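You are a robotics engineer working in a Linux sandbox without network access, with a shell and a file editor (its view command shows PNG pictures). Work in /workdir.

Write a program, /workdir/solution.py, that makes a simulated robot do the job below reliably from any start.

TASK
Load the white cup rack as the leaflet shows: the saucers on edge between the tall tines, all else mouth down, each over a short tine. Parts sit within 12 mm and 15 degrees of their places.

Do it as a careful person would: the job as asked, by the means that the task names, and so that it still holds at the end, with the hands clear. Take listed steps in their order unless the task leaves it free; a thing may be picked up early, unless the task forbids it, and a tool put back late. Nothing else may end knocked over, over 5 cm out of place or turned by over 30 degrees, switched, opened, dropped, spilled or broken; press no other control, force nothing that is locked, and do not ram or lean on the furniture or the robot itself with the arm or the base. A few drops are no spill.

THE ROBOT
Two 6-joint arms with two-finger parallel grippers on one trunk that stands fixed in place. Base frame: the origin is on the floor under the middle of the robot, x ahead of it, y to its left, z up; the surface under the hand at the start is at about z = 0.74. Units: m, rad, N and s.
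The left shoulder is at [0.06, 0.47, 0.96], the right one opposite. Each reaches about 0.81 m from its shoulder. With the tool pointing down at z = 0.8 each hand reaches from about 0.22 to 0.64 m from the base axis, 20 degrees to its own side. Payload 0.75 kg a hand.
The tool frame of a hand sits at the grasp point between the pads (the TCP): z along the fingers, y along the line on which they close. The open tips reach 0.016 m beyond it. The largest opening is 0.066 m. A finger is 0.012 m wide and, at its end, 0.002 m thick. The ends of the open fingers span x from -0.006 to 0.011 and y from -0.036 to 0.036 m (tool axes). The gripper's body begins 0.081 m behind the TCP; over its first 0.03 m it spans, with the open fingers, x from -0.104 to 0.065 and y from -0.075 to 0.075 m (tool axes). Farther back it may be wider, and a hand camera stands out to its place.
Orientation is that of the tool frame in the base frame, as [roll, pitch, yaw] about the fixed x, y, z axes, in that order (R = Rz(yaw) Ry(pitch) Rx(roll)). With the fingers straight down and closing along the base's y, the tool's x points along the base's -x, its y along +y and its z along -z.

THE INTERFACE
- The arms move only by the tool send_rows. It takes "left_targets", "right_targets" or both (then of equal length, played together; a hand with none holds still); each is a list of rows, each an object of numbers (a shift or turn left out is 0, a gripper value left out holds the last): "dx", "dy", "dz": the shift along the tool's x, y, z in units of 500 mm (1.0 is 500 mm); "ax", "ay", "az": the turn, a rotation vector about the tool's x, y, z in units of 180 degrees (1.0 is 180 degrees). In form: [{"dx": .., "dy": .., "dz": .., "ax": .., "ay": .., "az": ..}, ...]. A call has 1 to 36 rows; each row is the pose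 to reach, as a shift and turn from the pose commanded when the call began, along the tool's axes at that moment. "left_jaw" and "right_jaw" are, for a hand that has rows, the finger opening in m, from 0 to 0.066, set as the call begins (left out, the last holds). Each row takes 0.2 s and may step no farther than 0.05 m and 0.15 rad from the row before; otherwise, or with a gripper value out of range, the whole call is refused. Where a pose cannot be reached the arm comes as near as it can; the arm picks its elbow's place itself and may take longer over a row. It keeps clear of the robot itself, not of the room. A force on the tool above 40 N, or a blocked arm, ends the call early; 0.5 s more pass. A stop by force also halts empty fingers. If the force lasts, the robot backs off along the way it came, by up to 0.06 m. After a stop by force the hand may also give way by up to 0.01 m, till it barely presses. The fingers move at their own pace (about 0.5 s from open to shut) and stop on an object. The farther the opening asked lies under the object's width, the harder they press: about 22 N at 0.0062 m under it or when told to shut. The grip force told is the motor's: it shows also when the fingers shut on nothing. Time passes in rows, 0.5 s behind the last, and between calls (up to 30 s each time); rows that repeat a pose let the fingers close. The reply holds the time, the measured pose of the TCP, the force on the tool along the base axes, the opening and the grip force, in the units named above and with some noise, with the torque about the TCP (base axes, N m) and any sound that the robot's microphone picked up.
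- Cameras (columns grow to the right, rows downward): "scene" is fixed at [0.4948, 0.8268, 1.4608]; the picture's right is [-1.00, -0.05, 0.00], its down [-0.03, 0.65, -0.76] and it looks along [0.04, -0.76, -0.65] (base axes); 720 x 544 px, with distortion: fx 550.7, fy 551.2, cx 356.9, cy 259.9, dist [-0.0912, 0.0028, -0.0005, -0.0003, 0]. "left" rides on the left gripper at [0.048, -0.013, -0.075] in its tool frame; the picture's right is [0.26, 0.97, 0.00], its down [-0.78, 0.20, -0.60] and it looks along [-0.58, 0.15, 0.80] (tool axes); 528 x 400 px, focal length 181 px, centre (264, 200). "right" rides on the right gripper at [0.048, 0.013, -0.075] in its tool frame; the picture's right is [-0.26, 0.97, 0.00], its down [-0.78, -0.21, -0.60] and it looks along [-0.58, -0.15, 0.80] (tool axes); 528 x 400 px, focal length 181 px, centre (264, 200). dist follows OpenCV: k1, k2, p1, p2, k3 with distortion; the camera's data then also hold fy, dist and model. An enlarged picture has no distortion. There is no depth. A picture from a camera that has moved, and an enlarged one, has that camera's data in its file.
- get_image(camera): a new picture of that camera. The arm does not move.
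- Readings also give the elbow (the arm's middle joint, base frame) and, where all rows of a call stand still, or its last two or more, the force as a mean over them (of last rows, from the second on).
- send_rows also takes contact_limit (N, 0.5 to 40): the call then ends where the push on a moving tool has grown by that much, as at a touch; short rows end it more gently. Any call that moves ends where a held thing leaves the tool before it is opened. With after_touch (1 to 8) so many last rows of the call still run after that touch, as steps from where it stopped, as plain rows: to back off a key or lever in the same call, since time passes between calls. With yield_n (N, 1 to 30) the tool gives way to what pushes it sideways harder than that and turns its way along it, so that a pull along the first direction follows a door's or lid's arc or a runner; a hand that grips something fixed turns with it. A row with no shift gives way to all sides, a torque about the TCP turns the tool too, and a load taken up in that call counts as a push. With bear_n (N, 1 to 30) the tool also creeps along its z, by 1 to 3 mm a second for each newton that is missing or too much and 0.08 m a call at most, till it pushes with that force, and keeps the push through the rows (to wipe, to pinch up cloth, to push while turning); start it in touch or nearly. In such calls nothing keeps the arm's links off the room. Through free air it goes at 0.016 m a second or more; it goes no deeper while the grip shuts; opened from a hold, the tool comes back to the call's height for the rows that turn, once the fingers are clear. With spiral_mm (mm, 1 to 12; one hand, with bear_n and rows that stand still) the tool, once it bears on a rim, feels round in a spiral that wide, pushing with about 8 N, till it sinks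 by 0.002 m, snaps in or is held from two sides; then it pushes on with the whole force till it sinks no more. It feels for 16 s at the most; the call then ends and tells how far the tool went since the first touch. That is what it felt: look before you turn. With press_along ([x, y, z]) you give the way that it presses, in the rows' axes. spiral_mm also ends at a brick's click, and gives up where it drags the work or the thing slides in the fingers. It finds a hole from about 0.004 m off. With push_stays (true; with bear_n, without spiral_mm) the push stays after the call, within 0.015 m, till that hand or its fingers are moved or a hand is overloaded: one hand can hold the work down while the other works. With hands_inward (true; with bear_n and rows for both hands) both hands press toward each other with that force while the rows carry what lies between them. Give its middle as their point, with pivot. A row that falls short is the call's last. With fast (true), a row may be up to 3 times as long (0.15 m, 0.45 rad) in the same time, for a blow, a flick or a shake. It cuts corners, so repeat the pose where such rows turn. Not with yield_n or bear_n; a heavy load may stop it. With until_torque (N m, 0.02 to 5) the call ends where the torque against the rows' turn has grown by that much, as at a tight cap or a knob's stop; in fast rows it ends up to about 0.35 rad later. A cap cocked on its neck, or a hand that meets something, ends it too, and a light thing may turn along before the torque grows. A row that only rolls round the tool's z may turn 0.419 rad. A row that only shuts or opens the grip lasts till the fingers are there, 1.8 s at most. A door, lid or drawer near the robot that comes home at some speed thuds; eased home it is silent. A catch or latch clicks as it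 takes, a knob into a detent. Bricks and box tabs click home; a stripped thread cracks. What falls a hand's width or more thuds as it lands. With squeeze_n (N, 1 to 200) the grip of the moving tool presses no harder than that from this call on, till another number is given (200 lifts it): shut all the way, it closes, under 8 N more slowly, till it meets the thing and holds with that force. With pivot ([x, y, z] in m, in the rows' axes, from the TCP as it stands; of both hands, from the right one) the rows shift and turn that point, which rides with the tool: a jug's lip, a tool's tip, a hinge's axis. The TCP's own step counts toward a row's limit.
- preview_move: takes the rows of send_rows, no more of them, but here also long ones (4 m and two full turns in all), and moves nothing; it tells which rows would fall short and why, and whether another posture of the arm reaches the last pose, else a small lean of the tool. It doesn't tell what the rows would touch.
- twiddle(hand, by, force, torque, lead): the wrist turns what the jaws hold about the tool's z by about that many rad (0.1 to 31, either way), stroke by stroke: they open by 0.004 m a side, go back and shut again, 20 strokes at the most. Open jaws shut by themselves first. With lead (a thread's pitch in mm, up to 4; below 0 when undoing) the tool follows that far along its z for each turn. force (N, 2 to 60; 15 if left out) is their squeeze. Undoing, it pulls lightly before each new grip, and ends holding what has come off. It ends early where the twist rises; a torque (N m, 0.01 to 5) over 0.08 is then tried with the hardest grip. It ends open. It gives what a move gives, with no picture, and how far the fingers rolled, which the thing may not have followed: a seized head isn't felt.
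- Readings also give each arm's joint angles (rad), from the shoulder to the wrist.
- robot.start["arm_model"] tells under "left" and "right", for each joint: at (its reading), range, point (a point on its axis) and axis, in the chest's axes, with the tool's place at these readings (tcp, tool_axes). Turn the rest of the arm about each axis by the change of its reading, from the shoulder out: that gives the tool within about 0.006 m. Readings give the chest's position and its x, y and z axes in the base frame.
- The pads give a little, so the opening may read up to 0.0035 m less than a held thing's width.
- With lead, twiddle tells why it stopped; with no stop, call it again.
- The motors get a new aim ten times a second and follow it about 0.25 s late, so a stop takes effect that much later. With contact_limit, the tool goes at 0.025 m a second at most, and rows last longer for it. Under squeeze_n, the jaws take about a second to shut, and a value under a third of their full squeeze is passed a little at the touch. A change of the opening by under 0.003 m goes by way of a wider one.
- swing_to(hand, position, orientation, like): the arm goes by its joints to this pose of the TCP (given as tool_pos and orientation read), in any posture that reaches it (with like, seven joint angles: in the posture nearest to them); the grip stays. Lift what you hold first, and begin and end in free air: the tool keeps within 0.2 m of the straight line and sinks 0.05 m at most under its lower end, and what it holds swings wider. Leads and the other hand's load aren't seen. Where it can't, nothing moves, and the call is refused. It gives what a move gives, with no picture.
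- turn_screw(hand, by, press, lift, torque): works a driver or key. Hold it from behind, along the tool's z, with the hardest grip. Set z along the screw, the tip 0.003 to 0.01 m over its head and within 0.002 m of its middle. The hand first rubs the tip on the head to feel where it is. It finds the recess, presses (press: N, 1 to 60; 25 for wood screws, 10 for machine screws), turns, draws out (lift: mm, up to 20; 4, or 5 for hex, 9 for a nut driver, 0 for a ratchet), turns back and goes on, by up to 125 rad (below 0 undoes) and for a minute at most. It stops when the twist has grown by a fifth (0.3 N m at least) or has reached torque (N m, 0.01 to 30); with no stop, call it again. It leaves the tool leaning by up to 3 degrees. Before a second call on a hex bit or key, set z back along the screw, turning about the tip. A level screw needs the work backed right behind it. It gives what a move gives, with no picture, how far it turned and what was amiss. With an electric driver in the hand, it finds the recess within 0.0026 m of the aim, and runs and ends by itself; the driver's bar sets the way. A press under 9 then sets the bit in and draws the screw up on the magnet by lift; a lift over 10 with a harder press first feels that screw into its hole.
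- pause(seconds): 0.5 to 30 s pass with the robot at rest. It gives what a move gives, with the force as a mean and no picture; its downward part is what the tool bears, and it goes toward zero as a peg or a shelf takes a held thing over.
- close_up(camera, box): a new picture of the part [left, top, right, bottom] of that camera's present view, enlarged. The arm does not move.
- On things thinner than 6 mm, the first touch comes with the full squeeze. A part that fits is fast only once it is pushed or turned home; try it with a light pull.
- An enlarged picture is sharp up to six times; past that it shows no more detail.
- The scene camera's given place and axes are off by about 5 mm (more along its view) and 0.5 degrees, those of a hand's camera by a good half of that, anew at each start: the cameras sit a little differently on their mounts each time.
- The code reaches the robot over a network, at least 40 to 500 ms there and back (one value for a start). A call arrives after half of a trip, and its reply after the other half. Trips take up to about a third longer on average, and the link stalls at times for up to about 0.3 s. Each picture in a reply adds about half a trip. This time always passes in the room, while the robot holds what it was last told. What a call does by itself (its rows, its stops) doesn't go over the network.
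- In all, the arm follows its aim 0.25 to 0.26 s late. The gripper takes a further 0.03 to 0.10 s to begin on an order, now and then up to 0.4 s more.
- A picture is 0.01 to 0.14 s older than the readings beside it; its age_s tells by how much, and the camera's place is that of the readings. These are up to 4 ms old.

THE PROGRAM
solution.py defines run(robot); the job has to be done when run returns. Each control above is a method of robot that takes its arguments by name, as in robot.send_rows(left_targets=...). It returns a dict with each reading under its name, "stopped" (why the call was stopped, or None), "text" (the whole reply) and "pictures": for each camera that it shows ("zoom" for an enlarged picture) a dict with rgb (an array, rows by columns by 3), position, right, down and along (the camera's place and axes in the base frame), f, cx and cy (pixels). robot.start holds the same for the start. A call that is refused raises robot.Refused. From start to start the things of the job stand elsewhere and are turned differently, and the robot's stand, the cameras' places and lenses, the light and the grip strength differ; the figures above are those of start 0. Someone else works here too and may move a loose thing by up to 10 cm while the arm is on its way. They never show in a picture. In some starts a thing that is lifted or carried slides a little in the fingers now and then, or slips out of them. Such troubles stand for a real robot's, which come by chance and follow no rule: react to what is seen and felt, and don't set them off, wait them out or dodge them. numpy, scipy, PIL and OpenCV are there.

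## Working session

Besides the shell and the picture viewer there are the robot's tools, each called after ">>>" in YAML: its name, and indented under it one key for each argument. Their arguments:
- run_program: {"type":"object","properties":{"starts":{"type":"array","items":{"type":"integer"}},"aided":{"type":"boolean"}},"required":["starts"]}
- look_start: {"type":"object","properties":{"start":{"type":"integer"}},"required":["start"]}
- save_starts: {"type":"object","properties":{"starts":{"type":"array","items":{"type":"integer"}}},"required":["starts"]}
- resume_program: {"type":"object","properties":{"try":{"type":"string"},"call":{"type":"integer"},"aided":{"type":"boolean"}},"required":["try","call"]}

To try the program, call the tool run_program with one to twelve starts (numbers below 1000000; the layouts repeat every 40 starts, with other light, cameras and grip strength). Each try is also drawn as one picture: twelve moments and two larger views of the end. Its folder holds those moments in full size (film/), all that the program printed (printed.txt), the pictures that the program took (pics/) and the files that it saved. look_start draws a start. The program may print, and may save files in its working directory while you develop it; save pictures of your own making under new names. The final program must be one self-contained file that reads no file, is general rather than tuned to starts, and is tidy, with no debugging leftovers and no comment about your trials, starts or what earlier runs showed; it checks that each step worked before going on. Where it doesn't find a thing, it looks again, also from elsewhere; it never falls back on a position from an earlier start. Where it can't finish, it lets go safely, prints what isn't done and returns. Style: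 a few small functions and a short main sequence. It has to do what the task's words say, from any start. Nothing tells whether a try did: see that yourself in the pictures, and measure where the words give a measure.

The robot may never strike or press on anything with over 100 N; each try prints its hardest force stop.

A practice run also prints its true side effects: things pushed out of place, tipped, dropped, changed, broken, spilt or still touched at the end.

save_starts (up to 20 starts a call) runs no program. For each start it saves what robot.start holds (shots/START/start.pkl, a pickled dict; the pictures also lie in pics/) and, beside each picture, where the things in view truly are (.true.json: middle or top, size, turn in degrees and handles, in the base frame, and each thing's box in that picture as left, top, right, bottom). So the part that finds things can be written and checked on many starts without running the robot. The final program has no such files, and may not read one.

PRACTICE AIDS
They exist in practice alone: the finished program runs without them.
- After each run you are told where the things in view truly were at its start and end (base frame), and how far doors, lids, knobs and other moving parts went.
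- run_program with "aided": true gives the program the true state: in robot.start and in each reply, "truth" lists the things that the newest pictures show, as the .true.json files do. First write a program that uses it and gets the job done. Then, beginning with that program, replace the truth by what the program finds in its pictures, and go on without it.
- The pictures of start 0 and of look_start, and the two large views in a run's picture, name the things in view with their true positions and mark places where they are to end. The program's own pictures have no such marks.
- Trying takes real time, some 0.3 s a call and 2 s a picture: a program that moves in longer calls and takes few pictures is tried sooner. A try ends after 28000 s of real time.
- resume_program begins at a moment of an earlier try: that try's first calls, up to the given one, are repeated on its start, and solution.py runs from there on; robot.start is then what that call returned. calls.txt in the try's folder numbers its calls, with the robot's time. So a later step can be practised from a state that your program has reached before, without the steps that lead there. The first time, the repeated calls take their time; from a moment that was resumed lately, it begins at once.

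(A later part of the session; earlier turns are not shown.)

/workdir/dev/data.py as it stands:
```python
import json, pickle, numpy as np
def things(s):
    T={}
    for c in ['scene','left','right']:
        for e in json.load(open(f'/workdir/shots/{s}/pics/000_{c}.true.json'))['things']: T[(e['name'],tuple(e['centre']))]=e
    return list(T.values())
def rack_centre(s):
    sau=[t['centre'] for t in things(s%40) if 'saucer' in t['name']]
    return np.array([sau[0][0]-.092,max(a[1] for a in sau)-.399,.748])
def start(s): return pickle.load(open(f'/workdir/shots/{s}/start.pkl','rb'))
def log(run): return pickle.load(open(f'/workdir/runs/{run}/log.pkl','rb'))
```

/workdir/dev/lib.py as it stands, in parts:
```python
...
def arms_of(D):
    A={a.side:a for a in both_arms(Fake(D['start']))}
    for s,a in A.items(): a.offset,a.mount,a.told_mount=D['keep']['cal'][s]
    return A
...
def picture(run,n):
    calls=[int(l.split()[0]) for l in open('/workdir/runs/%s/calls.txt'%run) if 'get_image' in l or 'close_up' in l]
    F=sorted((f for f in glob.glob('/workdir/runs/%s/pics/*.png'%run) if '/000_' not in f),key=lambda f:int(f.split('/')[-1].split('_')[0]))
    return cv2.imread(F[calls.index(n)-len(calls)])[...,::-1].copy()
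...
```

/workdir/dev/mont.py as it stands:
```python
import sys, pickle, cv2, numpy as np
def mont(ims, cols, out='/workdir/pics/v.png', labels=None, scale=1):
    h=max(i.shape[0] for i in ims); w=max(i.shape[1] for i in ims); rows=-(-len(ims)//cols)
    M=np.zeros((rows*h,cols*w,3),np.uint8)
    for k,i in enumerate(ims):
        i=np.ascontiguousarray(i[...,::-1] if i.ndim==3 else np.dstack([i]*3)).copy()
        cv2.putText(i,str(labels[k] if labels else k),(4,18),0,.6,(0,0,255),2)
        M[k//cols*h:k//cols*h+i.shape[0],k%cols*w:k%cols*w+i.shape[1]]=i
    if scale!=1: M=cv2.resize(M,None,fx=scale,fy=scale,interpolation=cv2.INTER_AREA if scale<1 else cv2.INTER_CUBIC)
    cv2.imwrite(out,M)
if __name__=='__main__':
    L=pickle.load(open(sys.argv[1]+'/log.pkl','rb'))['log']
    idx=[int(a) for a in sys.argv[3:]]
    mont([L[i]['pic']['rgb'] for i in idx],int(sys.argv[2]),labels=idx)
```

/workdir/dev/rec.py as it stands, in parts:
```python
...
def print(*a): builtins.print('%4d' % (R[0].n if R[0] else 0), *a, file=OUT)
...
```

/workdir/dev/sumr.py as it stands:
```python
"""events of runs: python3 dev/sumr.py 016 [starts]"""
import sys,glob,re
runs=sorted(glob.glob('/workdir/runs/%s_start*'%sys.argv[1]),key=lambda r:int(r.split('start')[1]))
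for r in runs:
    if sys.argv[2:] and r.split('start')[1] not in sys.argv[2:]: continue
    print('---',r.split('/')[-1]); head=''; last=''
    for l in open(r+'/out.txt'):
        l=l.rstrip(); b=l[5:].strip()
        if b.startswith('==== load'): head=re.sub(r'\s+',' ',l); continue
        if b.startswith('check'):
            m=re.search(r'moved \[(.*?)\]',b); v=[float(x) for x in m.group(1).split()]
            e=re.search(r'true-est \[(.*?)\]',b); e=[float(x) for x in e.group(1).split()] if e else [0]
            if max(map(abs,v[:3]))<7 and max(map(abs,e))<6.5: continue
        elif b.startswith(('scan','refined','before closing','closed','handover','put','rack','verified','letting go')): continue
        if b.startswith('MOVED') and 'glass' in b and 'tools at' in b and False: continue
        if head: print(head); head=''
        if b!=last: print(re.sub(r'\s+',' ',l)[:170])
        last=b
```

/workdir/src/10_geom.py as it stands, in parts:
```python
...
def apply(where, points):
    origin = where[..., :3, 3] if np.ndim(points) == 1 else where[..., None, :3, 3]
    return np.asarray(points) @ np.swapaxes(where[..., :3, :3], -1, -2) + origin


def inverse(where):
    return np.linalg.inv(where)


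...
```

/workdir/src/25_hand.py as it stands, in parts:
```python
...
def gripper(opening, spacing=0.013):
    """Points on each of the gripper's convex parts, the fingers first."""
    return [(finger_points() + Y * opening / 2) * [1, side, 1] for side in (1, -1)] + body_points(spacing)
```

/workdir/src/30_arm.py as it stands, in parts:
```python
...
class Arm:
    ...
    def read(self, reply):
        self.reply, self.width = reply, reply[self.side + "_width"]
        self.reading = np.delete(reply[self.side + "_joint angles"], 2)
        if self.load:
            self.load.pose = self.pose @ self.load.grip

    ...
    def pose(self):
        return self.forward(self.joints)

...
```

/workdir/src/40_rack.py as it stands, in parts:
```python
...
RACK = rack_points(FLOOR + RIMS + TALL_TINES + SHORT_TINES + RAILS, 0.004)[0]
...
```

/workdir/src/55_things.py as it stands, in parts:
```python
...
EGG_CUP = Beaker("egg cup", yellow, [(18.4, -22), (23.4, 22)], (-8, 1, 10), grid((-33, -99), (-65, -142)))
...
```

```bash
cd /workdir && python3 dev/sumr.py 026 82 83 84 85 87 90 93 94 95 | grep -v "rack view . True\|rack view 2 False\|==== inspect\| end t" | cut -c1-200
```

```text
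--- 026_start82
 79 explored [4, 4, 4, 4] t 207
 79 ==== load saucer [74.3 12.5 69. ] t 207
 109 approach missed [-1.6 1.7 -4.3] [-0.5 0.5 -4.7 -0.1 0.6 -0. ] force [-24.9, -19.5, -7.7] q2 0.78
 110 approach missed [ 0.4 -1.2 -5. ] [ 0.4 -1.2 -5. -0.6 0.7 0. ] force [5.3, 4.1, 5.5] q2 0.86
 112 approach missed [-1.5 0.1 -8.9] [-0. -0.6 -8.2 -0.4 0.4 -0.3] force [25.7, 21.6, -1.3] q2 0.95
 121 ==== load saucer [74.3 57.5 69. ] t 316
 129 the saucer has been moved
 172 approach missed [-1.8 1. -5. ] [ 0.1 0.9 -5.6 -0.1 0.4 -0.1] force [-22.0, -21.9, -3.8] q2 0.74
 176 approach missed [ 0.2 0.9 -6.2] [ 0.2 0.9 -6.2 -0.5 0.5 -0.2] force [23.8, 24.4, -1.8] q2 0.89
 186 ==== load saucer [ 74.3 102.5 69. ] t 464
 222 check right w 4.5 moved [ 7.8 -5.7 5.9 2.4 0.9 -1.5] r44 z0.1 slant 16 lean -14 fit 0.29 true-est [0.3 1. 0. ](tool) tilt true 87 est 87 yaw -2
 225 approach missed [ -0.8 -1. -10.4] [ -0.8 -1. -10.4 -0.5 1.1 -0.1] force [20.3, 24.5, -2.5] q2 0.73
 228 approach missed [-1.4 -1.8 -5.5] [-0.3 -0.4 -7.9 -0. -0. 0.5] force [-5.7, -7.1, 3.1] q2 0.83
 240 ==== load saucer [ 74.3 147.5 69. ] t 566
 258 approach missed [-0.6 0.8 -7.7] [-0.6 0.8 -7.7 0.1 0.6 -0.3] force [1.7, -2.6, -8.9] q2 0.71
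 311 ==== load espresso cup [-33. 141.5 35. ] t 708
 341 approach missed [ 0.7 -2.4 -8.8] [-0.2 -0.3 -8.3 -0.5 0.3 -0. ] force [18.5, 20.7, -3.3] q2 0.87
 390 ==== load espresso cup [-99. 141.5 35. ] t 876
 475 approach missed [-1.7 -0.6 -8.6] [-0.6 -0.4 -9.5 -0.4 0.1 -0.1] force [2.0, 1.7, 4.7] q2 0.66
 588 ==== load shot glass [ 33. -65. 38.] t 1376
 637 made way
 731 ==== load egg cup [ -33. -142. 30.] t 1730
 780 approach missed [-2. 0.5 -5.1] [ 0.3 2.7 -4.5 0.4 -0.1 -0. ] force [14.8, 8.7, 0.4] q2 1.42
 785 made way
 841 ==== load egg cup [ -99. -142. 30.] t 2015
--- 026_start83
 79 explored [4, 4, 4, 4] t 220
 79 ==== load saucer [74.3 12.5 69. ] t 220
 102 approach missed [ 7.3 -5.6 13.7] [ 5.9 -9.5 -2.9 0.5 -0.8 -1.5] force [6.7, -11.0, 8.7] q2 1.26
 102 something is in the right hand's way
 127 approach missed [-0.8 1. -4.5] [-0.8 1. -4.5 -0.3 0.6 -0. ] force [-18.7, -19.9, -2.0] q2 0.82
 129 approach missed [-0.9 1.5 -5.4] [-0.3 0.9 -6.2 -0.3 0.4 -0. ] force [-8.4, -10.5, 1.2] q2 0.89
 132 approach missed [-2.3 1.9 -8.4] [-0.3 0.2 -7.2 0.1 -0. -0. ] force [11.8, 15.4, -3.9] q2 0.98
 133 approach missed [-0.5 -1.3 -4.5] [-0.5 -1.3 -4.5 0.1 0.2 -0.1] force [1.2, 4.6, 5.3] q2 1.00
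 141 ==== load saucer [74.3 57.5 69. ] t 373
 179 approach missed [-0.6 -1.4 -8.2] [-0. -0.3 -9.1 -0.1 0.3 0.2] force [22.3, 28.4, -0.6] q2 0.68
 180 approach missed [ 0.3 -0.9 -4.7] [ 0.3 -0.9 -4.7 -0.2 0.2 0. ] force [4.7, 5.7, 5.1] q2 0.74
 193 ==== load saucer [ 74.3 102.5 69. ] t 478
 202 the saucer has been moved
 227 made way
 228 approach missed [ -0.9 -0.2 -10.1] [ -0.9 -0.2 -10.1 0.3 0.7 -0.1] force [1.9, -1.2, -8.3] q2 0.70
 229 approach missed [ 0.7 -0.6 -5.8] [ 0.7 -0.6 -5.8 -0.2 0.4 0.3] force [3.6, -5.5, 4.6] q2 0.74
 233 approach missed [ 1.7 2.8 -5.9] [-0. 1.5 -8.5 0.6 0.4 0.4] force [-7.3, 9.8, 0.9] q2 0.70
 237 approach missed [-2.2 0. -5.4] [-0.2 0.5 -7.1 0. 0.3 0.4] force [-15.3, 23.2, -1.7] q2 0.73
 244 ==== load saucer [ 74.3 147.5 69. ] t 598
 267 approach missed [-2.4 -0.3 -8.9] [-0.5 -1.4 -6.6 -0.2 -0.2 -0. ] force [11.9, -14.4, -3.0] q2 0.89
 274 approach missed [-2.7 0.5 -5.7] [ 0.5 0.7 -7.9 0.1 0.3 -0.2] force [4.7, -4.5, 4.2] q2 0.93
 281 ==== load espresso cup [-33. 53.5 35. ] t 665
 311 approach missed [-0.7 -1.1 -4.5] [-0.7 -1.1 -4.5 -0.4 0.4 -0. ] force [4.1, 4.4, 5.0] q2 1.05
 313 approach missed [-2.1 -0.6 -3.4] [-0.8 -0.6 -4.8 -0.1 0.1 0.2] force [4.6, 5.0, 3.4] q2 1.09
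 373 ==== load espresso cup [-99. 53.5 35. ] t 888
 404 approach missed [-2.3 -0.9 -6.7] [-0.7 0.6 -5.8 0.1 0.2 -0. ] force [10.1, 17.1, -2.9] q2 0.86
 412 ==== load espresso cup [-99. 141.5 35. ] t 980
 458 approach missed [-1.5 0.6 -6.3] [-1.3 0.2 -6.8 0.3 0.5 0.2] force [11.5, -15.7, -3.4] q2 1.24
 466 ==== load shot glass [ 99. -65. 38.] t 1122
 509 approach missed [-1.9 0.6 -3.9] [ 0.3 -0.9 -5.6 -0. 0.3 -0.1] force [-15.6, -8.7, 0.0] q2 0.77
 763 ==== load egg cup [ -33. -142. 30.] t 1901
 805 made way
 871 ==== load egg cup [ -99. -142. 30.] t 2204
--- 026_start84
 86 explored [4, 4, 4, 4] t 252
 86 ==== load saucer [74.3 12.5 69. ] t 252
 104 approach missed [-1.4 -0.5 -4.6] [-1.4 -0.5 -4.6 0.1 0.6 -0.2] force [-19.0, 26.6, -6.8] q2 0.68
 111 approach missed [-1.9 2.8 -6.1] [ 0.3 0.5 -7.2 0.3 0.3 0.1] force [-20.3, 27.9, -4.8] q2 0.73
 119 ==== load saucer [74.3 57.5 69. ] t 312
 138 approach missed [-0.6 -1.1 -7.6] [-0.6 -1.1 -7.6 0.5 0.7 0.1] force [19.1, -24.5, 0.2] q2 1.01
 151 ==== load saucer [ 74.3 102.5 69. ] t 364
 178 approach missed [-1.1 1.4 -4.8] [-0.1 0.1 -6.1 0.4 0.1 -0.1] force [-13.8, 14.3, -3.4] q2 1.07
 185 ==== load saucer [ 74.3 147.5 69. ] t 419
 205 approach missed [-1.3 1.2 -5.6] [ 0.7 -0.4 -4.7 -0.2 -0.1 -0.2] force [11.1, -10.3, -0.7] q2 1.25
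 217 ==== load espresso cup [-33. 53.5 35. ] t 470
 252 approach missed [-1.3 -2.1 -6.7] [-0.8 -0.6 -8.4 -0.7 0.2 -0.2] force [-9.1, -18.4, -2.4] q2 0.88
 256 approach missed [-2.6 -0.7 -4.6] [-0.2 -1. -8.6 0. 0.2 0.2] force [4.0, 6.2, 3.4] q2 0.93
 323 ==== load espresso cup [-99. 53.5 35. ] t 711
 354 approach missed [-0.8 0.1 -6.2] [-0.8 0.1 -6.2 -0.7 0.7 0.1] force [10.9, 29.1, -2.7] q2 0.82
 355 approach missed [-1.5 -0.1 -4.3] [-1.5 -0.1 -4.3 -0.3 0.4 0.1] force [1.4, 4.5, 4.9] q2 0.88
 414 ==== load shot glass [ 99. -65. 38.] t 920
 459 approach missed [-0.6 0.9 -4.7] [-0.6 0.9 -4.7 -0.7 0.2 0.1] force [3.2, 1.7, 4.3] q2 0.98
 469 ==== load shot glass [ 99. -142. 38.] t 1053
 514 approach missed [-2.2 -0.5 -6.6] [-1.1 -0.1 -5.2 -0.2 0.2 -0.1] force [11.3, 8.5, -3.5] q2 0.98
 566 ==== load shot glass [ 33. -142. 38.] t 1270
 601 approach missed [ 0.3 -0. -8.8] [ 0.3 -0. -8.8 0.8 0.4 0.1] force [15.8, -32.7, -6.4] q2 0.82
 656 ==== load egg cup [ -33. -142. 30.] t 1472
 688 approach missed [ 0.7 2.4 -3.5] [ 0.5 0.8 -5.8 -0. -0. -0.1] force [4.5, -7.8, 4.4] q2 0.97
 695 ==== load egg cup [-99. -65. 30.] t 1550
 730 approach missed [-0.3 3.2 -5.3] [ 1. -0.2 -6.5 -0.3 -0.4 0.1] force [1.1, -2.3, 2.9] q2 0.92
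 740 ==== load egg cup [ -99. -142. 30.] t 1650
 770 approach missed [-0.1 -0.2 -7.1] [-0.1 -0.2 -7.1 0.5 -0. -0.1] force [13.8, -35.8, -2.2] q2 0.73
--- 026_start85
 78 explored [4, 4, 4, 4] t 217
 78 ==== load saucer [74.3 12.5 69. ] t 217
 96 made way
 98 approach missed [-1.8 -0.8 -5.6] [ 0.7 -0.6 -5. -0.4 0.4 0. ] force [-10.9, 11.3, 1.4] q2 0.71
 110 ==== load saucer [74.3 57.5 69. ] t 309
 129 made way
 132 approach missed [-1.4 -1.1 -5.6] [-0.7 -1.2 -5.3 -0.2 0.3 -0. ] force [5.8, -7.5, -4.0] q2 0.98
 136 approach missed [-1. -1.1 -6.6] [-1. -1.1 -6.6 0.3 0.3 -0.2] force [5.0, -6.0, 2.4] q2 1.01
 144 ==== load saucer [ 74.3 102.5 69. ] t 374
 162 made way
 163 approach missed [-0.1 -1.2 -7.2] [-0.1 -1.2 -7.2 -0. 0.9 -0.2] force [22.3, -18.9, 0.1] q2 0.98
 167 approach missed [ 1.3 0.5 -4.9] [ 1.3 0.5 -4.9 0.3 0.2 -0.1] force [-5.5, 4.6, 1.2] q2 1.02
 168 approach missed [ 0.8 0.8 -6.1] [ 0.8 0.8 -6.1 0.5 0.5 -0.1] force [4.8, -3.9, 5.0] q2 1.04
 175 ==== load saucer [ 74.3 147.5 69. ] t 434
 196 approach missed [ 0.6 -0.5 -4.8] [ 0.6 -0.5 -4.8 -0.2 0.3 0.3] force [4.8, -3.7, 5.0] q2 0.85
 198 approach missed [ 1.3 1. -6.6] [ 0.9 0.2 -6.4 0.3 0.3 -0. ] force [-20.9, 15.7, -2.5] q2 0.83
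 201 approach missed [-1.6 0.2 -5.7] [ 1. -0.7 -6.9 0.3 0.1 0. ] force [-24.3, 18.3, -3.1] q2 0.88
 210 ==== load espresso cup [-33. 53.5 35. ] t 492
 256 approach missed [-1.9 0.1 -5.1] [ 0.9 -0.2 -5.6 -0.3 0.2 0.1] force [-14.8, -16.9, 1.1] q2 0.55
 423 ==== load shot glass [ 99. -65. 38.] t 1025
 472 approach missed [-2.2 -0.7 -6.5] [-0.2 -0.6 -7.1 -0.1 -0.2 -0. ] force [27.2, 19.3, -4.2] q2 0.66
 483 ==== load shot glass [ 99. -142. 38.] t 1192
 530 approach missed [-0.8 0.2 -6. ] [-0.8 0.2 -6. -0.7 0.1 0.1] force [29.1, 13.1, -3.1] q2 0.66
 532 approach missed [-3.3 -0.3 -7.5] [ 0.7 -1.1 -6.8 -0.3 -0.1 -0.3] force [5.2, 1.5, 2.2] q2 0.70
 583 ==== load shot glass [ 33. -142. 38.] t 1414
 657 made way
 667 ==== load egg cup [-33. -65. 30.] t 1648
 699 approach missed [-2.1 2.1 -9.6] [ -1. -0.4 -10.4 -0.2 0.2 0.1] force [-14.7, 16.8, 2.0] q2 0.78
 810 ==== load egg cup [ -99. -142. 30.] t 2000
 853 made way
--- 026_start87
 81 explored [4, 4, 4, 4] t 221
 81 ==== load saucer [74.3 12.5 69. ] t 221
 113 approach missed [-1.1 0.7 -6.1] [-1.1 0.7 -6.1 -0.3 0.8 -0.2] force [21.6, 23.2, 0.0] q2 0.92
 122 ==== load saucer [74.3 57.5 69. ] t 329
 141 approach missed [-0.7 0.6 -9.5] [-0.7 0.6 -9.5 0.7 0.5 0.3] force [14.0, -27.4, -2.7] q2 0.89
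 156 ==== load saucer [ 74.3 102.5 69. ] t 394
 175 approach missed [-1.5 -0.1 -8.9] [-1.4 -0.3 -8.9 0.5 0.6 -0.1] force [5.4, -7.2, -4.6] q2 0.77
 185 ==== load saucer [ 74.3 147.5 69. ] t 448
 203 approach missed [-0.8 -1.2 -8.4] [-0.8 -1.2 -8.4 0.1 0.9 -0.3] force [10.3, -12.4, -4.0] q2 1.12
 257 ==== load espresso cup [-33. 141.5 35. ] t 613
 290 approach missed [ 0.6 -2. -5.1] [-0.3 -0.9 -6.8 -0.6 0.2 -0. ] force [-10.6, -21.1, -0.5] q2 0.99
 336 ==== load espresso cup [-99. 141.5 35. ] t 794
 397 approach missed [-1.3 0.3 -5.4] [-1.3 0.3 -5.4 -0.4 0.2 0.2] force [12.3, 30.9, -1.4] q2 0.85
 407 ==== load shot glass [ 99. -65. 38.] t 980
 458 approach missed [-1.5 -0.6 -5. ] [-0.3 -1.2 -5.8 -0.7 0.4 0. ] force [5.3, 3.9, 2.6] q2 1.15
 766 ==== load egg cup [ -99. -142. 30.] t 1897
--- 026_start90
 78 explored [4, 4, 4, 4] t 201
 78 ==== load saucer [74.3 12.5 69. ] t 201
 110 approach missed [-0.6 -0. -5.5] [-0.6 -0. -5.5 -0.3 0.5 -0.1] force [-23.0, -26.5, -5.2] q2 0.50
 120 approach missed [-1.1 1.5 9.3] [-0.7 3.8 8.8 1. -0.8 0.5] force [4.7, 13.0, 17.0] q2 0.77
 120 something is in the right hand's way
 132 approach missed [-0.1 -0.7 -5. ] [-0.1 -0.7 -5. -0.2 0.6 -0.1] force [2.2, 4.8, 4.7] q2 0.68
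 133 approach missed [-0.7 -0. -8. ] [-0.7 -0. -8. -0.3 0.7 0. ] force [22.3, 28.5, -4.6] q2 0.78
 145 ==== load saucer [74.3 57.5 69. ] t 345
 168 made way
 170 approach missed [-1.6 -0.6 -5.5] [-0.1 -0.7 -4.7 -0.1 0.3 -0. ] force [-18.2, 20.4, -1.1] q2 0.70
 180 ==== load saucer [ 74.3 102.5 69. ] t 414
 197 made way
 198 approach missed [-0.3 -0.3 -5.3] [-0.3 -0.3 -5.3 0.3 0.7 0.2] force [19.1, -20.9, -1.5] q2 0.96
 199 approach missed [-0.6 0.3 -4.6] [-0.6 0.3 -4.6 0.1 0.5 0.1] force [3.5, -5.4, 3.4] q2 1.02
 210 ==== load saucer [ 74.3 147.5 69. ] t 470
 232 approach missed [-3.2 -0.9 -9.8] [ 1.9 0.8 -5.7 0.1 -0.2 0.1] force [-20.2, 17.4, -4.6] q2 0.76
 243 ==== load espresso cup [-33. 53.5 35. ] t 524
 331 approach missed [-1.8 -1.1 -4. ] [ 0.7 -0. -6.2 0. 0.1 -0. ] force [-5.0, -6.3, 2.0] q2 0.54
 347 ==== load espresso cup [-33. 141.5 35. ] t 780
 405 approach missed [ 0.3 -0.1 -5. ] [ 0.3 -0.1 -5. 0.4 0.4 -0.1] force [18.3, -17.0, -2.3] q2 1.09
 413 ==== load espresso cup [-99. 53.5 35. ] t 969
 443 approach missed [-0.3 -1.2 -5.5] [-0.3 -1.2 -5.5 -0.2 0.7 0.2] force [-17.3, -30.2, -2.8] q2 0.65
 516 ==== load shot glass [ 99. -65. 38.] t 1196
 562 approach missed [-2.1 -0.5 -5.2] [-0.6 -0.6 -6.5 -0.2 0.1 0.4] force [5.5, 5.5, 4.3] q2 0.93
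 571 ==== load shot glass [ 99. -142. 38.] t 1353
 617 approach missed [-1.3 0.3 -7.7] [-1.3 0.3 -7.7 -0.5 0.6 0.1] force [32.1, 15.3, -2.8] q2 0.84
 626 ==== load shot glass [ 33. -65. 38.] t 1489
 697 approach missed [-1.9 1.1 -4. ] [-0.1 -0.7 -5.6 0.1 0.1 -0. ] force [3.2, 2.5, 2.9] q2 1.14
 705 ==== load shot glass [ 33. -142. 38.] t 1687
 752 approach missed [-1.3 -1.4 -4.9] [ 0.1 -0.2 -4.7 0. 0.3 -0.2] force [19.3, 13.8, -3.3] q2 0.97
 761 ==== load egg cup [-33. -65. 30.] t 1814
 867 approach missed [-0.9 0.5 -4.7] [-0.9 0.5 -4.7 0.4 0.2 -0.1] force [-13.4, 16.5, 1.0] q2 0.54
 879 ==== load egg cup [ -33. -142. 30.] t 2175
 922 made way
 982 ==== load egg cup [ -99. -142. 30.] t 2451
--- 026_start93
 81 explored [4, 4, 4, 4] t 219
 126 ==== load saucer [74.3 57.5 69. ] t 336
 146 approach missed [-2.2 -0.6 -9.4] [ -0.6 -0. -10.2 -0. 0.3 -0.2] force [16.2, -27.4, -3.7] q2 0.87
 159 ==== load saucer [ 74.3 102.5 69. ] t 392
 177 approach missed [-1. 0.3 -8.2] [-1. 0.3 -8.2 0.3 0.8 -0.3] force [16.7, -23.4, -3.8] q2 1.02
 192 ==== load saucer [ 74.3 147.5 69. ] t 446
 210 approach missed [-0.4 0.6 -9. ] [-0.4 0.6 -9. 0.6 0.9 -0.1] force [22.6, -23.5, 1.3] q2 0.84
 223 ==== load espresso cup [-33. 53.5 35. ] t 503
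 254 approach missed [ 0.1 -2.2 -7.7] [-0.1 -0.8 -7.6 -0.4 0.5 -0.1] force [9.5, 13.5, -4.0] q2 0.91
 265 ==== load espresso cup [-33. 141.5 35. ] t 595
 317 approach missed [-0.7 -1.8 -6.8] [-0.1 -0.2 -6.4 -0.4 0. -0. ] force [3.3, 3.9, 4.2] q2 0.70
 362 ==== load espresso cup [-99. 141.5 35. ] t 837
 369 MOVED espresso cup [-119. 350. 27.] tilt 0 tools at [117, 757]
 371 the espresso cup has been moved
 410 approach missed [-2.2 -0.8 -5.7] [-0.5 1.1 -6. 0. 0.3 -0.1] force [-10.6, -22.2, -2.7] q2 0.71
 417 approach missed [ 2.4 -1.1 -3.8] [ 2.7 -1.1 -3.7 -0.4 -0. -0.3] force [8.0, 13.5, 5.3] q2 0.79
 423 ==== load shot glass [ 99. -65. 38.] t 953
 446 approach missed [-1.9 2.7 -4.2] [-0.9 0.6 -4.8 -0. 0.7 -0. ] force [0.3, -1.1, 1.9] q2 1.61
 457 ==== load shot glass [ 99. -142. 38.] t 1031
 507 made way
 511 ==== load shot glass [ 33. -65. 38.] t 1176
 552 approach missed [-1.4 0.1 -8.6] [-1.4 0.1 -8.6 -0.6 0.7 -0.2] force [25.3, 21.3, -0.6] q2 0.76
 563 ==== load shot glass [ 33. -142. 38.] t 1294
 609 approach missed [-3. -0.5 -3.4] [-0.9 0.2 -5.3 -0. -0.2 0.2] force [1.6, 1.2, 4.1] q2 1.13
 616 ==== load egg cup [-33. -65. 30.] t 1417
 646 approach missed [-0.5 1.3 -4.7] [-0.5 1.3 -4.7 0.7 0.4 0.1] force [3.6, -4.7, 4.1] q2 1.01
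 712 ==== load egg cup [-99. -65. 30.] t 1631
 755 made way
 764 ==== load egg cup [ -99. -142. 30.] t 1754
--- 026_start94
 79 explored [4, 4, 4, 4] t 206
 79 ==== load saucer [74.3 12.5 69. ] t 206
 114 approach missed [-2.2 -0.4 -7.2] [-0.8 -0.7 -8.6 -0.1 0.5 -0.1] force [25.0, 18.9, 1.1] q2 0.94
 116 approach missed [-1.6 -0.3 -6.1] [ 0.3 -0.8 -7.1 -0.2 -0.1 0. ] force [-2.6, -2.5, 4.1] q2 1.01
 118 approach missed [ 2. 0.1 -5.7] [-0.6 -1. -5.5 -0.4 0.8 -0.4] force [3.9, 3.6, -7.6] q2 1.05
 119 approach missed [ 1.1 -0.1 -4.4] [ 1.1 -0.1 -4.4 -0.4 0.2 0.2] force [3.9, 4.1, 4.5] q2 1.08
 126 ==== load saucer [74.3 57.5 69. ] t 324
 161 approach missed [-0.1 0.2 -6.8] [-0.1 0.2 -6.8 -0.6 0.9 -0.3] force [19.9, 20.5, -2.6] q2 1.04
 163 approach missed [-2.1 -1. -3.1] [ 0.2 -0.4 -5.6 0.1 0.3 0.5] force [0.0, 0.6, 5.0] q2 1.11
 166 approach missed [ 2.3 -0.4 -3. ] [-0.7 -0.1 -5.1 -0.2 0.5 -0.1] force [-4.3, -4.1, 0.6] q2 1.17
 175 ==== load saucer [ 74.3 102.5 69. ] t 427
 222 made way
 226 approach missed [-4.6 -1.8 -6.9] [ 2.8 -0.7 -5.2 0.1 -0.2 -0.3] force [-22.6, -24.2, -4.6] q2 0.54
 244 ==== load saucer [ 74.3 147.5 69. ] t 575
 266 approach missed [-1.4 1.2 -8.8] [-0.3 1.3 -9.9 -0.1 0.2 -0.2] force [8.3, -10.2, -6.1] q2 0.85
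 272 approach missed [-1.1 0.6 -4.5] [-1.1 0.6 -4.5 0.5 0.4 -0.1] force [3.5, -4.7, 3.0] q2 0.79
 281 ==== load espresso cup [-33. 53.5 35. ] t 634
 287 MOVED espresso cup [ 15. 348. 27.] tilt 0 tools at [93, 741]
 289 the espresso cup has been moved
 328 approach missed [-0.6 -0.9 -4.4] [-0.6 -0.9 -4.4 -0.3 0.2 0. ] force [1.9, 1.8, 4.2] q2 0.88
 336 ==== load espresso cup [-33. 141.5 35. ] t 757
 367 approach missed [-1.2 -1.7 -5.2] [ 0.3 -0.2 -5.9 -0.2 0.1 -0.1] force [-2.5, -2.4, 0.8] q2 0.67
 371 approach missed [-3. -1.6 -6.2] [ 0.8 -0.7 -5.6 -0.4 0.1 -0.4] force [-11.4, -13.1, 0.2] q2 0.73
 418 ==== load espresso cup [-99. 141.5 35. ] t 921
 433 check left w 52.0 moved [-3.2 1.7 8.4 0.6 1.4 -3.4] phi 2 h 11 off 1.8 fit 0.45 true-est [-0.4 -0.6 0.5](tool) tilt true 70 est 71 yaw -14
 459 ==== load shot glass [ 99. -65. 38.] t 1007
 516 approach missed [-0.1 1.9 1.1] [ 1.2 3.5 5.3 -0.1 0.4 0.3] force [-11.3, -6.4, 2.6] q2 1.08
 587 ==== load shot glass [ 33. -65. 38.] t 1304
 631 made way
 633 approach missed [-1.9 -2.1 -6.1] [ 0.7 -0.6 -6.3 0.1 -0.3 0. ] force [19.8, 10.2, -2.4] q2 1.26
 642 ==== load shot glass [ 33. -142. 38.] t 1440
 685 approach missed [-0.1 -1.5 -4.3] [-0.1 -1.5 -4.3 -0.1 0.3 -0.3] force [7.2, 3.3, 5.5] q2 0.92
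 686 approach missed [-1.1 0.2 -5.4] [-1.1 0.2 -5.4 0.1 0.5 0.2] force [5.7, 3.7, 4.0] q2 0.99
 693 ==== load egg cup [-33. -65. 30.] t 1567
 718 check right w 42.3 moved [-7.7 1.6 2.6 -9. 2.4 -5.5] phi 1 h 11 off 0.8 fit 0.45 true-est [ 1.5 1.1 -0.2](tool) tilt true 69 est 71 yaw -18
 872 ==== load egg cup [ -99. -142. 30.] t 2017
--- 026_start95
 78 explored [4, 4, 4, 4] t 213
 78 ==== load saucer [74.3 12.5 69. ] t 213
 111 approach missed [-0.5 -1. -7.6] [-0.5 -1. -7.6 -0.3 0.9 -0.3] force [21.0, 22.6, -1.7] q2 0.91
 112 approach missed [-1. 0.1 -4.6] [-1. 0.1 -4.6 -0.2 0.6 -0.2] force [2.2, 2.3, 4.3] q2 0.97
 115 approach missed [-3.1 1.9 -9.3] [-0.6 0.7 -8.4 0.3 0.2 0.4] force [16.4, 20.9, -4.6] q2 1.05
 127 ==== load saucer [74.3 57.5 69. ] t 338
 159 approach missed [-0.6 -0.6 -8.5] [-0.6 -0.6 -8.5 -0.9 0.7 -0.3] force [20.8, 26.2, -2.3] q2 0.73
 162 approach missed [-2.9 1.7 -7.8] [-0.7 0.1 -7. -0.1 0.6 0.1] force [10.9, 16.8, -7.2] q2 0.88
 171 ==== load saucer [ 74.3 102.5 69. ] t 427
 192 made way
 193 approach missed [ 0. 0.8 -6.7] [ 0. 0.8 -6.7 0.6 0.7 0.2] force [17.9, -24.5, -4.1] q2 0.83
 196 approach missed [-1.1 1.7 -5.3] [ 0.7 1. -5.5 0.3 0.5 0.1] force [-17.9, 23.4, 2.6] q2 0.83
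 204 ==== load saucer [ 74.3 147.5 69. ] t 496
 222 made way
 223 approach missed [-0.8 0.4 -7.8] [-0.8 0.4 -7.8 0.5 0.9 -0.1] force [-2.6, 2.4, -9.3] q2 0.77
 273 ==== load espresso cup [-33. 141.5 35. ] t 631
 318 approach missed [ 0.4 1. -7.9] [ 0.4 1. -7.9 0.5 0.7 -0.1] force [24.8, -21.4, -2.5] q2 0.83
 423 ==== load shot glass [ 99. -65. 38.] t 998
 447 approach missed [ 0.1 -1.8 -2.9] [ 0.2 -0.9 -5. -0.1 0.2 -0.1] force [-0.8, -1.6, 3.2] q2 1.01
 454 ==== load shot glass [ 99. -142. 38.] t 1082
 511 approach missed [-1.5 -0.4 -3.3] [-0.7 -0. -5.7 -0. 0.4 0.1] force [-4.9, -1.9, 3.7] q2 0.71
 515 made way
 519 ==== load shot glass [ 33. -65. 38.] t 1264
 627 ==== load egg cup [-33. -65. 30.] t 1534
 674 approach missed [-1.2 2.3 -9. ] [ 0.1 0.6 -8.2 -0.1 0.2 -0.3] force [1.4, -2.9, 2.5] q2 0.81
 683 ==== load egg cup [ -33. -142. 30.] t 1677
 727 approach missed [-0.4 -1. -5.4] [-0.4 -1. -5.4 -0.6 0.7 0. ] force [19.3, 13.1, -2.5] q2 1.21
 787 ==== load egg cup [ -99. -142. 30.] t 1938
```

```bash
cd /workdir && export OMP_NUM_THREADS=1 OPENBLAS_NUM_THREADS=1; sed -n 60,90p dev/lib.py; cat > /tmp/a.py <<'EOF'
exec(open('/workdir/dev/lib.py').read())
run='026_start80'
D=data.log(run); A=arms_of(D)['right']; rk=inverse(D['keep']['rack'])
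for n in range(877,896):
    nm,k,o=D['log'][n-1]
    if 'right_joint angles' in o and nm in('send_rows','swing_to'):
        A.read(o); print(n,nm,k.get('right_jaw'),(apply(rk,A.pose[:3,3])*1000).round(1),A.reading.round(3),'w %.1f'%(1000*A.width),o['right_force'])
print(D['log'][890][2]['text'][:900])
print(A.range)
EOF
python3 /tmp/a.py; sed -n 890,895p runs/026_start80/calls.txt | cut -c1-200
```

```text
        T=A.pose; c=[t for t in o.get('truth') or [] if name in t['name']]
        s=''
        if c:
            t=min(c,key=lambda t:length(apply(fix,t['centre'])-T[:3,3])); p=apply(fix,t['centre']); s='thing %s in tool %s tilt %d yaw %d'%((1000*apply(rk,p)).round(1),(1000*apply(inverse(T),p)).round(1),t['tilt'],t['yaw'])
        print(n,nm[:4],'%.1f'%o.get('t',0),'tcp',(1000*apply(rk,T[:3,3])).round(1),'w%.1f'%(1000*A.width),o.get(side+'_force',''),s,{a:b for a,b in k.items() if 'jaw' in a} or '')

def true_at(D,n,kind,p):
    for k in range(n,max(n-6,0),-1):
        c=[t for t in D['log'][k-1][2].get('truth') or [] if t['name'].endswith(kind.name)]
        if c:
            t=min(c,key=lambda t:length(apply(D['keep']['fix'],t['centre'])-p)); return apply(D['keep']['fix'],t['centre']),t
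    return None,None
def cases(runs,kinds,tags):
    """logged fits: (label, D, n, views, kind, poses, arms at that time)"""
    for r in sorted(sum((glob.glob('/workdir/runs/%s'%(a if 'start' in a else a+'_start*')) for a in runs),[])):
        run=r.split('/')[-1]; D=data.log(run); A=arms_of(D)
        for f in D['keep']['fits']:
            if f[1] in tags and KINDS[f[2]] in kinds:
                o=next(D['log'][k][2] for k in range(f[0]-1,0,-1) if 'left_width' in D['log'][k][2])
                for a in A.values(): a.read(o)
                views,kind,poses=fit_of(run,D,f[0],f[1]); yield '%s:%d'%(run.replace('start',''),f[0]),D,f[0],views,kind,poses,A
def state(run,n):
    """the cell as it was at call n of a recorded run"""
    D=data.log(run); k=max(i for i in D['keep']['snap'] if i<=n); S=D['keep']['snap'][k]
    cell=Cell.__new__(Cell); cell.arms=both_arms(Fake(D['start'])); cell.tried=np.zeros((0,3)); cell.unrest=0; cell.random=np.random.default_rng(0)
    def thing(d): t=Thing.__new__(Thing); vars(t).update(d,kind=KINDS[d['kind']]); return t
    o=next(D['log'][i][2] for i in range(n-1,0,-1) if 'left_width' in D['log'][i][2])
    for a,d,l in zip(cell.arms,S['arms'],S['loads']):
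        vars(a).update(d); a.read(o); a.load=l and thing(l)
        f=[f for f in D['keep']['fits'] if k<f[0]<=n and f[1]=='check']
        if a.load and f: a.load.pose=f[-1][4][-1]; a.load.grip=inverse(a.pose)@a.load.pose
880 send_rows None [ -99.8 -140.2  115.5] [0.777 0.714 1.134 0.073 1.297 1.346] w 38.2 [-7.1, -6.0, 2.1]
881 send_rows None [ -97.8 -142.5  114.4] [0.775 0.716 1.134 0.063 1.297 1.342] w 38.2 [-1.2, 0.2, 4.0]
882 send_rows None [ -96.  -142.5   72.1] [0.773 0.773 1.176 0.063 1.194 1.339] w 38.2 [4.7, 4.3, 5.4]
883 send_rows None [ -96.9 -142.    71.1] [0.773 0.775 1.176 0.068 1.194 1.337] w 38.2 [2.7, 2.8, 3.7]
884 send_rows None [ -98.3 -142.6   49.4] [0.773 0.803 1.201 0.072 1.14  1.335] w 38.2 [-0.5, 0.3, 16.4]
885 send_rows None [ -96.1 -140.5   48.9] [0.773 0.794 1.22  0.073 1.101 1.335] w 38.1 [1.6, 1.9, 20.9]
886 send_rows None [ -96.2 -140.6   48.8] [0.773 0.787 1.234 0.073 1.084 1.335] w 38.1 [8.1, 6.7, 25.9]
887 send_rows None [ -96.3 -140.8   47.7] [0.773 0.782 1.248 0.073 1.066 1.335] w 38.3 [7.9, 7.1, 27.4]
888 send_rows None [ -96.1 -140.8   45.6] [0.773 0.78  1.26  0.073 1.047 1.335] w 38.8 [8.6, 9.1, 26.3]
891 send_rows 0.0518 [ -96.6 -141.2   45.6] [0.773 0.778 1.264 0.073 1.045 1.335] w 51.9 [5.3, 5.7, 0.7]
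892 send_rows None [ -96.6 -141.2   45.6] [0.773 0.778 1.264 0.073 1.045 1.335] w 51.9 [0.4, 0.9, 0.1]
893 send_rows 0.0639 [ -96.1 -140.3   45.6] [0.773 0.778 1.264 0.075 1.04  1.335] w 63.8 [5.1, 5.9, 1.2]
894 send_rows None [-108.7 -149.4   49.6] [0.775 0.723 1.356 0.084 1.005 1.321] w 63.9 [1.3, 1.6, 0.6]
895 send_rows None [-108.4 -149.7   49.6] [0.775 0.723 1.356 0.082 1.005 1.321] w 63.9 [1.2, -0.3, -0.3]
t: 2341.1
left_tool_pos: [0.4716, 0.0385, 0.9145]
left_orientation: [-1.904, 0.494, 2.883]
left_force: [-4.1, 2.1, 2.4]
left_mean force: [-2.99, 2.27, 2.67]
left_wrist_torque: [0.0, 0.03, -0.09]
left_width: 0.0658
left_grasp_force: 0.0
left_joint angles: [0.511, 0.737, 0.0, 1.436, 1.548, 1.068, -1.052]
left_elbow: [0.2735, 0.3525, 1.1421]
right_tool_pos: [0.4317, -0.0896, 0.7968]
right_orientation: [3.073, -0.049, 2.546]
right_force: [5.3, 5.7, 0.7]
right_mean force: [0.28, -0.06, 0.52]
right_wrist_torque: [-0.27, 0.15, 0.05]
right_width: 0.0519
right_grasp_force: 0.1
right_joint angles: [0.773, 0.778, 0.0, 1.264, 0.073, 1.045, 1.335]
right_elbow: [0.2425, -0.2929, 1.1318]
right hand out of reach, approached as far as the arm can: row 1 (row 1: the arm can't take that pose from this posture; short by 0.0 m and 0.07 rad)
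right joints allow a turn about the tool's z of: [1.571, -4.363]
che
[[-3.0543  3.0543]
 [-1.8151  1.2217]
 [ 0.0349  3.1067]
 [-3.0543  3.0543]
 [-1.8326  2.1991]
 [-3.0543  3.0543]]
890 2336.3 s get_image
891 2341.1 s send_rows
892 2342.8 s send_rows
893 2344.6 s send_rows
894 2346.6 s send_rows
895 2351.9 s send_rows
```

```bash
cd /workdir && export OMP_NUM_THREADS=1 OPENBLAS_NUM_THREADS=1 && cat > /tmp/a.py <<'EOF'
exec(open('/workdir/dev/lib.py').read())
run='026_start80'
D=data.log(run); AA=arms_of(D); rk=inverse(D['keep']['rack'])
for n in range(888,900):
    nm,k,o=D['log'][n-1]
    if 'right_joint angles' in o and nm in('send_rows','swing_to'):
        for A in AA.values(): A.read(o)
        print(n,nm,'%.1f'%o['t'],{a:b for a,b in k.items() if a in('hand','left_jaw','right_jaw')},*[(apply(rk,A.pose[:3,3])*1000).round(1) for A in AA.values()],AA['right'].reading.round(3),[l[:150] for l in o['text'].split('\n') if 'reach' in l or 'stopped' in l])
# all out-of-reach replies in recent runs
for r in sorted(glob.glob('/workdir/runs/02[1456]_start*')):
    D=data.log(r.split('/')[-1])
    for n,(nm,k,o) in enumerate(D['log'],1):
        for l in o['text'].split('\n'):
            if 'out of reach' in l: print(r[-11:],n,k.get('left_jaw',k.get('right_jaw')),l[:5],l[l.index('can:'):][:130])
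EOF
python3 /tmp/a.py
```

```text
888 send_rows 2335.5 {} [-61.7 -11.1 160.6] [ -96.1 -140.8   45.6] [0.773 0.78  1.26  0.073 1.047 1.335] []
891 send_rows 2341.1 {'right_jaw': 0.0518} [-61.7 -11.1 160.6] [ -96.6 -141.2   45.6] [0.773 0.778 1.264 0.073 1.045 1.335] ["right hand out of reach, approached as far as the arm can: row 1 (row 1: the arm can't take that pose from this posture; short by 0.0 m and 0.07 rad)"]
892 send_rows 2342.8 {'left_jaw': 0.066} [-61.7 -11.1 160.6] [ -96.6 -141.2   45.6] [0.773 0.778 1.264 0.073 1.045 1.335] []
893 send_rows 2344.6 {'right_jaw': 0.0639} [-61.8 -11.1 160.1] [ -96.1 -140.3   45.6] [0.773 0.778 1.264 0.075 1.04  1.335] []
894 send_rows 2346.6 {} [-61.8 -11.1 160. ] [-108.7 -149.4   49.6] [0.775 0.723 1.356 0.084 1.005 1.321] ['stopped in row 5 (right hand): the force on the tool passed its limit at 40 N (the readings are from after the stop); the commanded pose is now the me']
895 send_rows 2351.9 {'left_jaw': 0.066} [-239.7  355.4  316.8] [-108.4 -149.7   49.6] [0.775 0.723 1.356 0.082 1.005 1.321] []
896 swing_to 2353.0 {'hand': 'left'} [-240.9  357.7  314.3] [-108.3 -149.5   49.6] [0.775 0.723 1.356 0.082 1.004 1.321] []
897 send_rows 2358.3 {'right_jaw': 0.066} [-240.6  356.6  314.4] [-228.6 -447.5  317.4] [ 0.274 -0.391  1.944  0.038  1.545  0.276] []
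898 swing_to 2359.4 {'hand': 'right'} [-240.   356.4  314.5] [-229.3 -448.5  316.2] [ 0.279 -0.391  1.948  0.028  1.546  0.279] []
899 send_rows 2362.5 {'right_jaw': 0.066} [-240.   356.4  314.5] [ -88.6 -399.1  274.4] [0.204 0.03  1.674 0.222 1.29  0.414] []
024_start46 264 None right can: row 2 (row 2: the arm would meet the other arm; short by 0.012 m and 0.0 rad)
024_start46 267 None left  can: row 1 (row 1: the arm would meet the other arm; short by 0.025 m and 0.035 rad)
024_start46 270 None left  can: row 1 (row 1: the arm would meet the other arm; short by 0.03 m and 0.052 rad)
024_start46 273 None left  can: row 1 (row 1: the arm would meet the other arm; short by 0.031 m and 0.052 rad)
024_start46 276 None left  can: row 1 (row 1: the arm would meet the other arm; short by 0.031 m and 0.052 rad)
024_start46 279 None left  can: row 1 (row 1: the arm would meet the other arm; short by 0.031 m and 0.052 rad)
024_start46 282 None left  can: row 1 (row 1: the arm would meet the other arm; short by 0.032 m and 0.052 rad)
024_start46 285 None left  can: row 1 (row 1: the arm would meet the other arm; short by 0.032 m and 0.052 rad)
024_start46 288 None left  can: row 1 (row 1: the arm would meet the other arm; short by 0.031 m and 0.052 rad)
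024_start46 291 None left  can: row 1 (row 1: the arm would meet the other arm; short by 0.031 m and 0.052 rad)
024_start46 292 0.066 left  can: row 1 (row 1: the arm would meet the other arm; short by 0.029 m and 0.052 rad)
024_start46 295 None left  can: row 1 (row 1: the arm would meet the other arm; short by 0.031 m and 0.052 rad)
024_start46 298 None left  can: row 1 (row 1: the arm would meet the other arm; short by 0.031 m and 0.052 rad)
024_start46 301 None left  can: row 1 (row 1: the arm would meet the other arm; short by 0.033 m and 0.052 rad)
024_start46 304 None left  can: row 1 (row 1: the arm would meet the other arm; short by 0.03 m and 0.052 rad)
024_start46 307 None left  can: row 1 (row 1: the arm would meet the other arm; short by 0.032 m and 0.052 rad)
024_start46 310 None left  can: row 1 (row 1: the arm would meet the other arm; short by 0.031 m and 0.052 rad)
024_start46 313 None left  can: row 1 (row 1: the arm would meet the other arm; short by 0.032 m and 0.052 rad)
024_start46 316 None left  can: row 1 (row 1: the arm would meet the other arm; short by 0.032 m and 0.052 rad)
024_start46 319 None left  can: row 1 (row 1: the arm would meet the other arm; short by 0.032 m and 0.052 rad)
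024_start46 320 0.066 left  can: row 1 (row 1: the arm would meet the other arm; short by 0.038 m and 0.087 rad)
024_start46 323 None left  can: row 1 (row 1: the arm would meet the other arm; short by 0.03 m and 0.052 rad)
024_start46 326 None left  can: row 1 (row 1: the arm would meet the other arm; short by 0.031 m and 0.052 rad)
024_start46 329 None left  can: row 1 (row 1: the arm would meet the other arm; short by 0.032 m and 0.052 rad)
024_start46 332 None left  can: row 1 (row 1: the arm would meet the other arm; short by 0.032 m and 0.052 rad)
024_start46 335 None left  can: row 1 (row 1: the arm would meet the other arm; short by 0.032 m and 0.052 rad)
024_start46 338 None left  can: row 1 (row 1: the arm would meet the other arm; short by 0.031 m and 0.052 rad)
024_start46 341 None left  can: row 1 (row 1: the arm would meet the other arm; short by 0.031 m and 0.052 rad)
024_start46 344 None left  can: row 1 (row 1: the arm would meet the other arm; short by 0.031 m and 0.052 rad)
024_start46 347 None left  can: row 1 (row 1: the arm would meet the other arm; short by 0.03 m and 0.052 rad)
024_start46 348 0.066 left  can: row 1 (row 1: the arm would meet the other arm; short by 0.047 m and 0.087 rad)
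024_start46 351 None left  can: row 1 (row 1: the arm would meet the other arm; short by 0.031 m and 0.052 rad)
024_start46 354 None left  can: row 1 (row 1: the arm would meet the other arm; short by 0.031 m and 0.052 rad)
024_start46 357 None left  can: row 1 (row 1: the arm would meet the other arm; short by 0.031 m and 0.052 rad)
024_start46 360 None left  can: row 1 (row 1: the arm would meet the other arm; short by 0.033 m and 0.052 rad)
024_start46 363 None left  can: row 1 (row 1: the arm would meet the other arm; short by 0.031 m and 0.052 rad)
024_start46 366 None left  can: row 1 (row 1: the arm would meet the other arm; short by 0.03 m and 0.052 rad)
024_start46 369 None left  can: row 1 (row 1: the arm would meet the other arm; short by 0.031 m and 0.052 rad)
024_start46 372 None left  can: row 1 (row 1: the arm would meet the other arm; short by 0.032 m and 0.052 rad)
024_start46 375 None left  can: row 1 (row 1: the arm would meet the other arm; short by 0.031 m and 0.052 rad)
026_start80 891 0.0518 right can: row 1 (row 1: the arm can't take that pose from this posture; short by 0.0 m and 0.07 rad)
```

```bash
cd /workdir && export OMP_NUM_THREADS=1 OPENBLAS_NUM_THREADS=1 && cat > /tmp/a.py <<'EOF'
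exec(open('/workdir/dev/lib.py').read())
run='026_start80'
D=data.log(run); AA=arms_of(D); rk=inverse(D['keep']['rack']); A=AA['right']
for n in (883,884,888,891,893,894):
    A.read(D['log'][n-1][2]); T=rk@A.pose
    print(n,T[:3,1].round(2),T[:3,2].round(2))
    for f in gripper(A.width)[:2]:
        P=apply(T,f); d,i=cKDTree(RACK).query(P); print('   rack gap %.1f'%(1000*d.min()),(1000*RACK[i[d.argmin()]]).round(), (1000*f[d.argmin()]).round(),end='')
        E=np.vstack([apply(p,EGG_CUP.surface) for p in EGG_CUP.places[:3]]); print('  egg gap %.1f'%(1000*cKDTree(E).query(P)[0].min()))
    print('   torque',D['log'][n-1][2]['right_wrist_torque'],D['log'][n-1][2]['right_force'],D['log'][n-1][2]['right_grasp_force'])
print(D['log'][893][2]['text'][-700:])
ims=[picture(run,n) for n in (878,879,889,890)]
cv2.imwrite('/workdir/pics/v.png',np.vstack([np.hstack(ims[:2]),np.hstack(ims[2:])])[...,::-1])
EOF
python3 /tmp/a.py
```

```text
883 [ 0.53  0.85 -0.02] [-0.05  0.01 -1.  ]
   rack gap 23.3 [ -99. -142.   43.] [ 3. 19. 16.]  egg gap 34.1
   rack gap 22.1 [ -99. -142.   43.] [  3. -19.  16.]  egg gap 55.9
   torque [-0.09, -0.06, 0.03] [2.7, 2.8, 3.7] 27.9
884 [ 0.54  0.84 -0.01] [-0.05  0.01 -1.  ]
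   rack gap 18.9 [ -99. -142.   32.] [ 3. 19. 16.]  egg gap 25.2
   rack gap 12.9 [-106. -186.   52.] [ -9. -33.  -9.]  egg gap 53.5
   torque [-0.13, -0.01, 0.02] [-0.5, 0.3, 16.4] 27.8
888 [0.54 0.84 0.04] [-0.01  0.05 -1.  ]
   rack gap 22.6 [ -99. -142.   36.] [ 2. 20. 11.]  egg gap 23.3
   rack gap 10.8 [-106. -186.   52.] [-11. -35. -14.]  egg gap 51.1
   torque [-0.42, 0.39, 0.07] [8.6, 9.1, 26.3] 30.7
891 [0.54 0.84 0.04] [-0.01  0.05 -1.  ]
   rack gap 24.7 [ -82. -119.    6.] [-3. 26. 16.]  egg gap 20.2
   rack gap 6.3 [-110. -186.   52.] [-11. -42. -14.]  egg gap 56.8
   torque [-0.27, 0.15, 0.05] [5.3, 5.7, 0.7] 0.1
893 [0.54 0.84 0.05] [-0.    0.06 -1.  ]
   rack gap 25.3 [ -82. -111.    6.] [ 3. 32. 16.]  egg gap 16.7
   rack gap 2.8 [-114. -186.   52.] [ -9. -45.  -9.]  egg gap 60.6
   torque [-0.36, 0.18, 0.04] [5.1, 5.9, 1.2] 0.0
894 [0.53 0.85 0.05] [-0.01  0.06 -1.  ]
   rack gap 21.2 [ -99. -142.   43.] [-5. 32.  6.]  egg gap 23.3
   rack gap 0.8 [-130. -186.   52.] [ -1. -43.  -4.]  egg gap 75.8
   torque [-0.13, 0.26, 0.01] [1.3, 1.6, 0.6] 0.0
elbow: [0.2735, 0.3525, 1.1421]
right_tool_pos: [0.4192, -0.0983, 0.8005]
right_orientation: [3.07, -0.056, 2.555]
right_force: [1.3, 1.6, 0.6]
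right_wrist_torque: [-0.13, 0.26, 0.01]
right_width: 0.0639
right_grasp_force: 0.0
right_joint angles: [0.775, 0.723, 0.0, 1.356, 0.084, 1.005, 1.321]
right_elbow: [0.2336, -0.2968, 1.1475]
right joints allow a turn about the tool's z of: [1.745, -4.363]
chest position: [-0.0001, 0.0001, 0.96]
chest axes: [[1.0, 0.0, 0.0], [0.0, 1.0, 0.0], [0.0, 0.0, 1.0]]
stops so far: 6, the hardest at 40 N
stopped in row 5 (right hand): the force on the tool passed its limit at 40 N (the readings are from after the stop); the commanded pose is now the measured one
```

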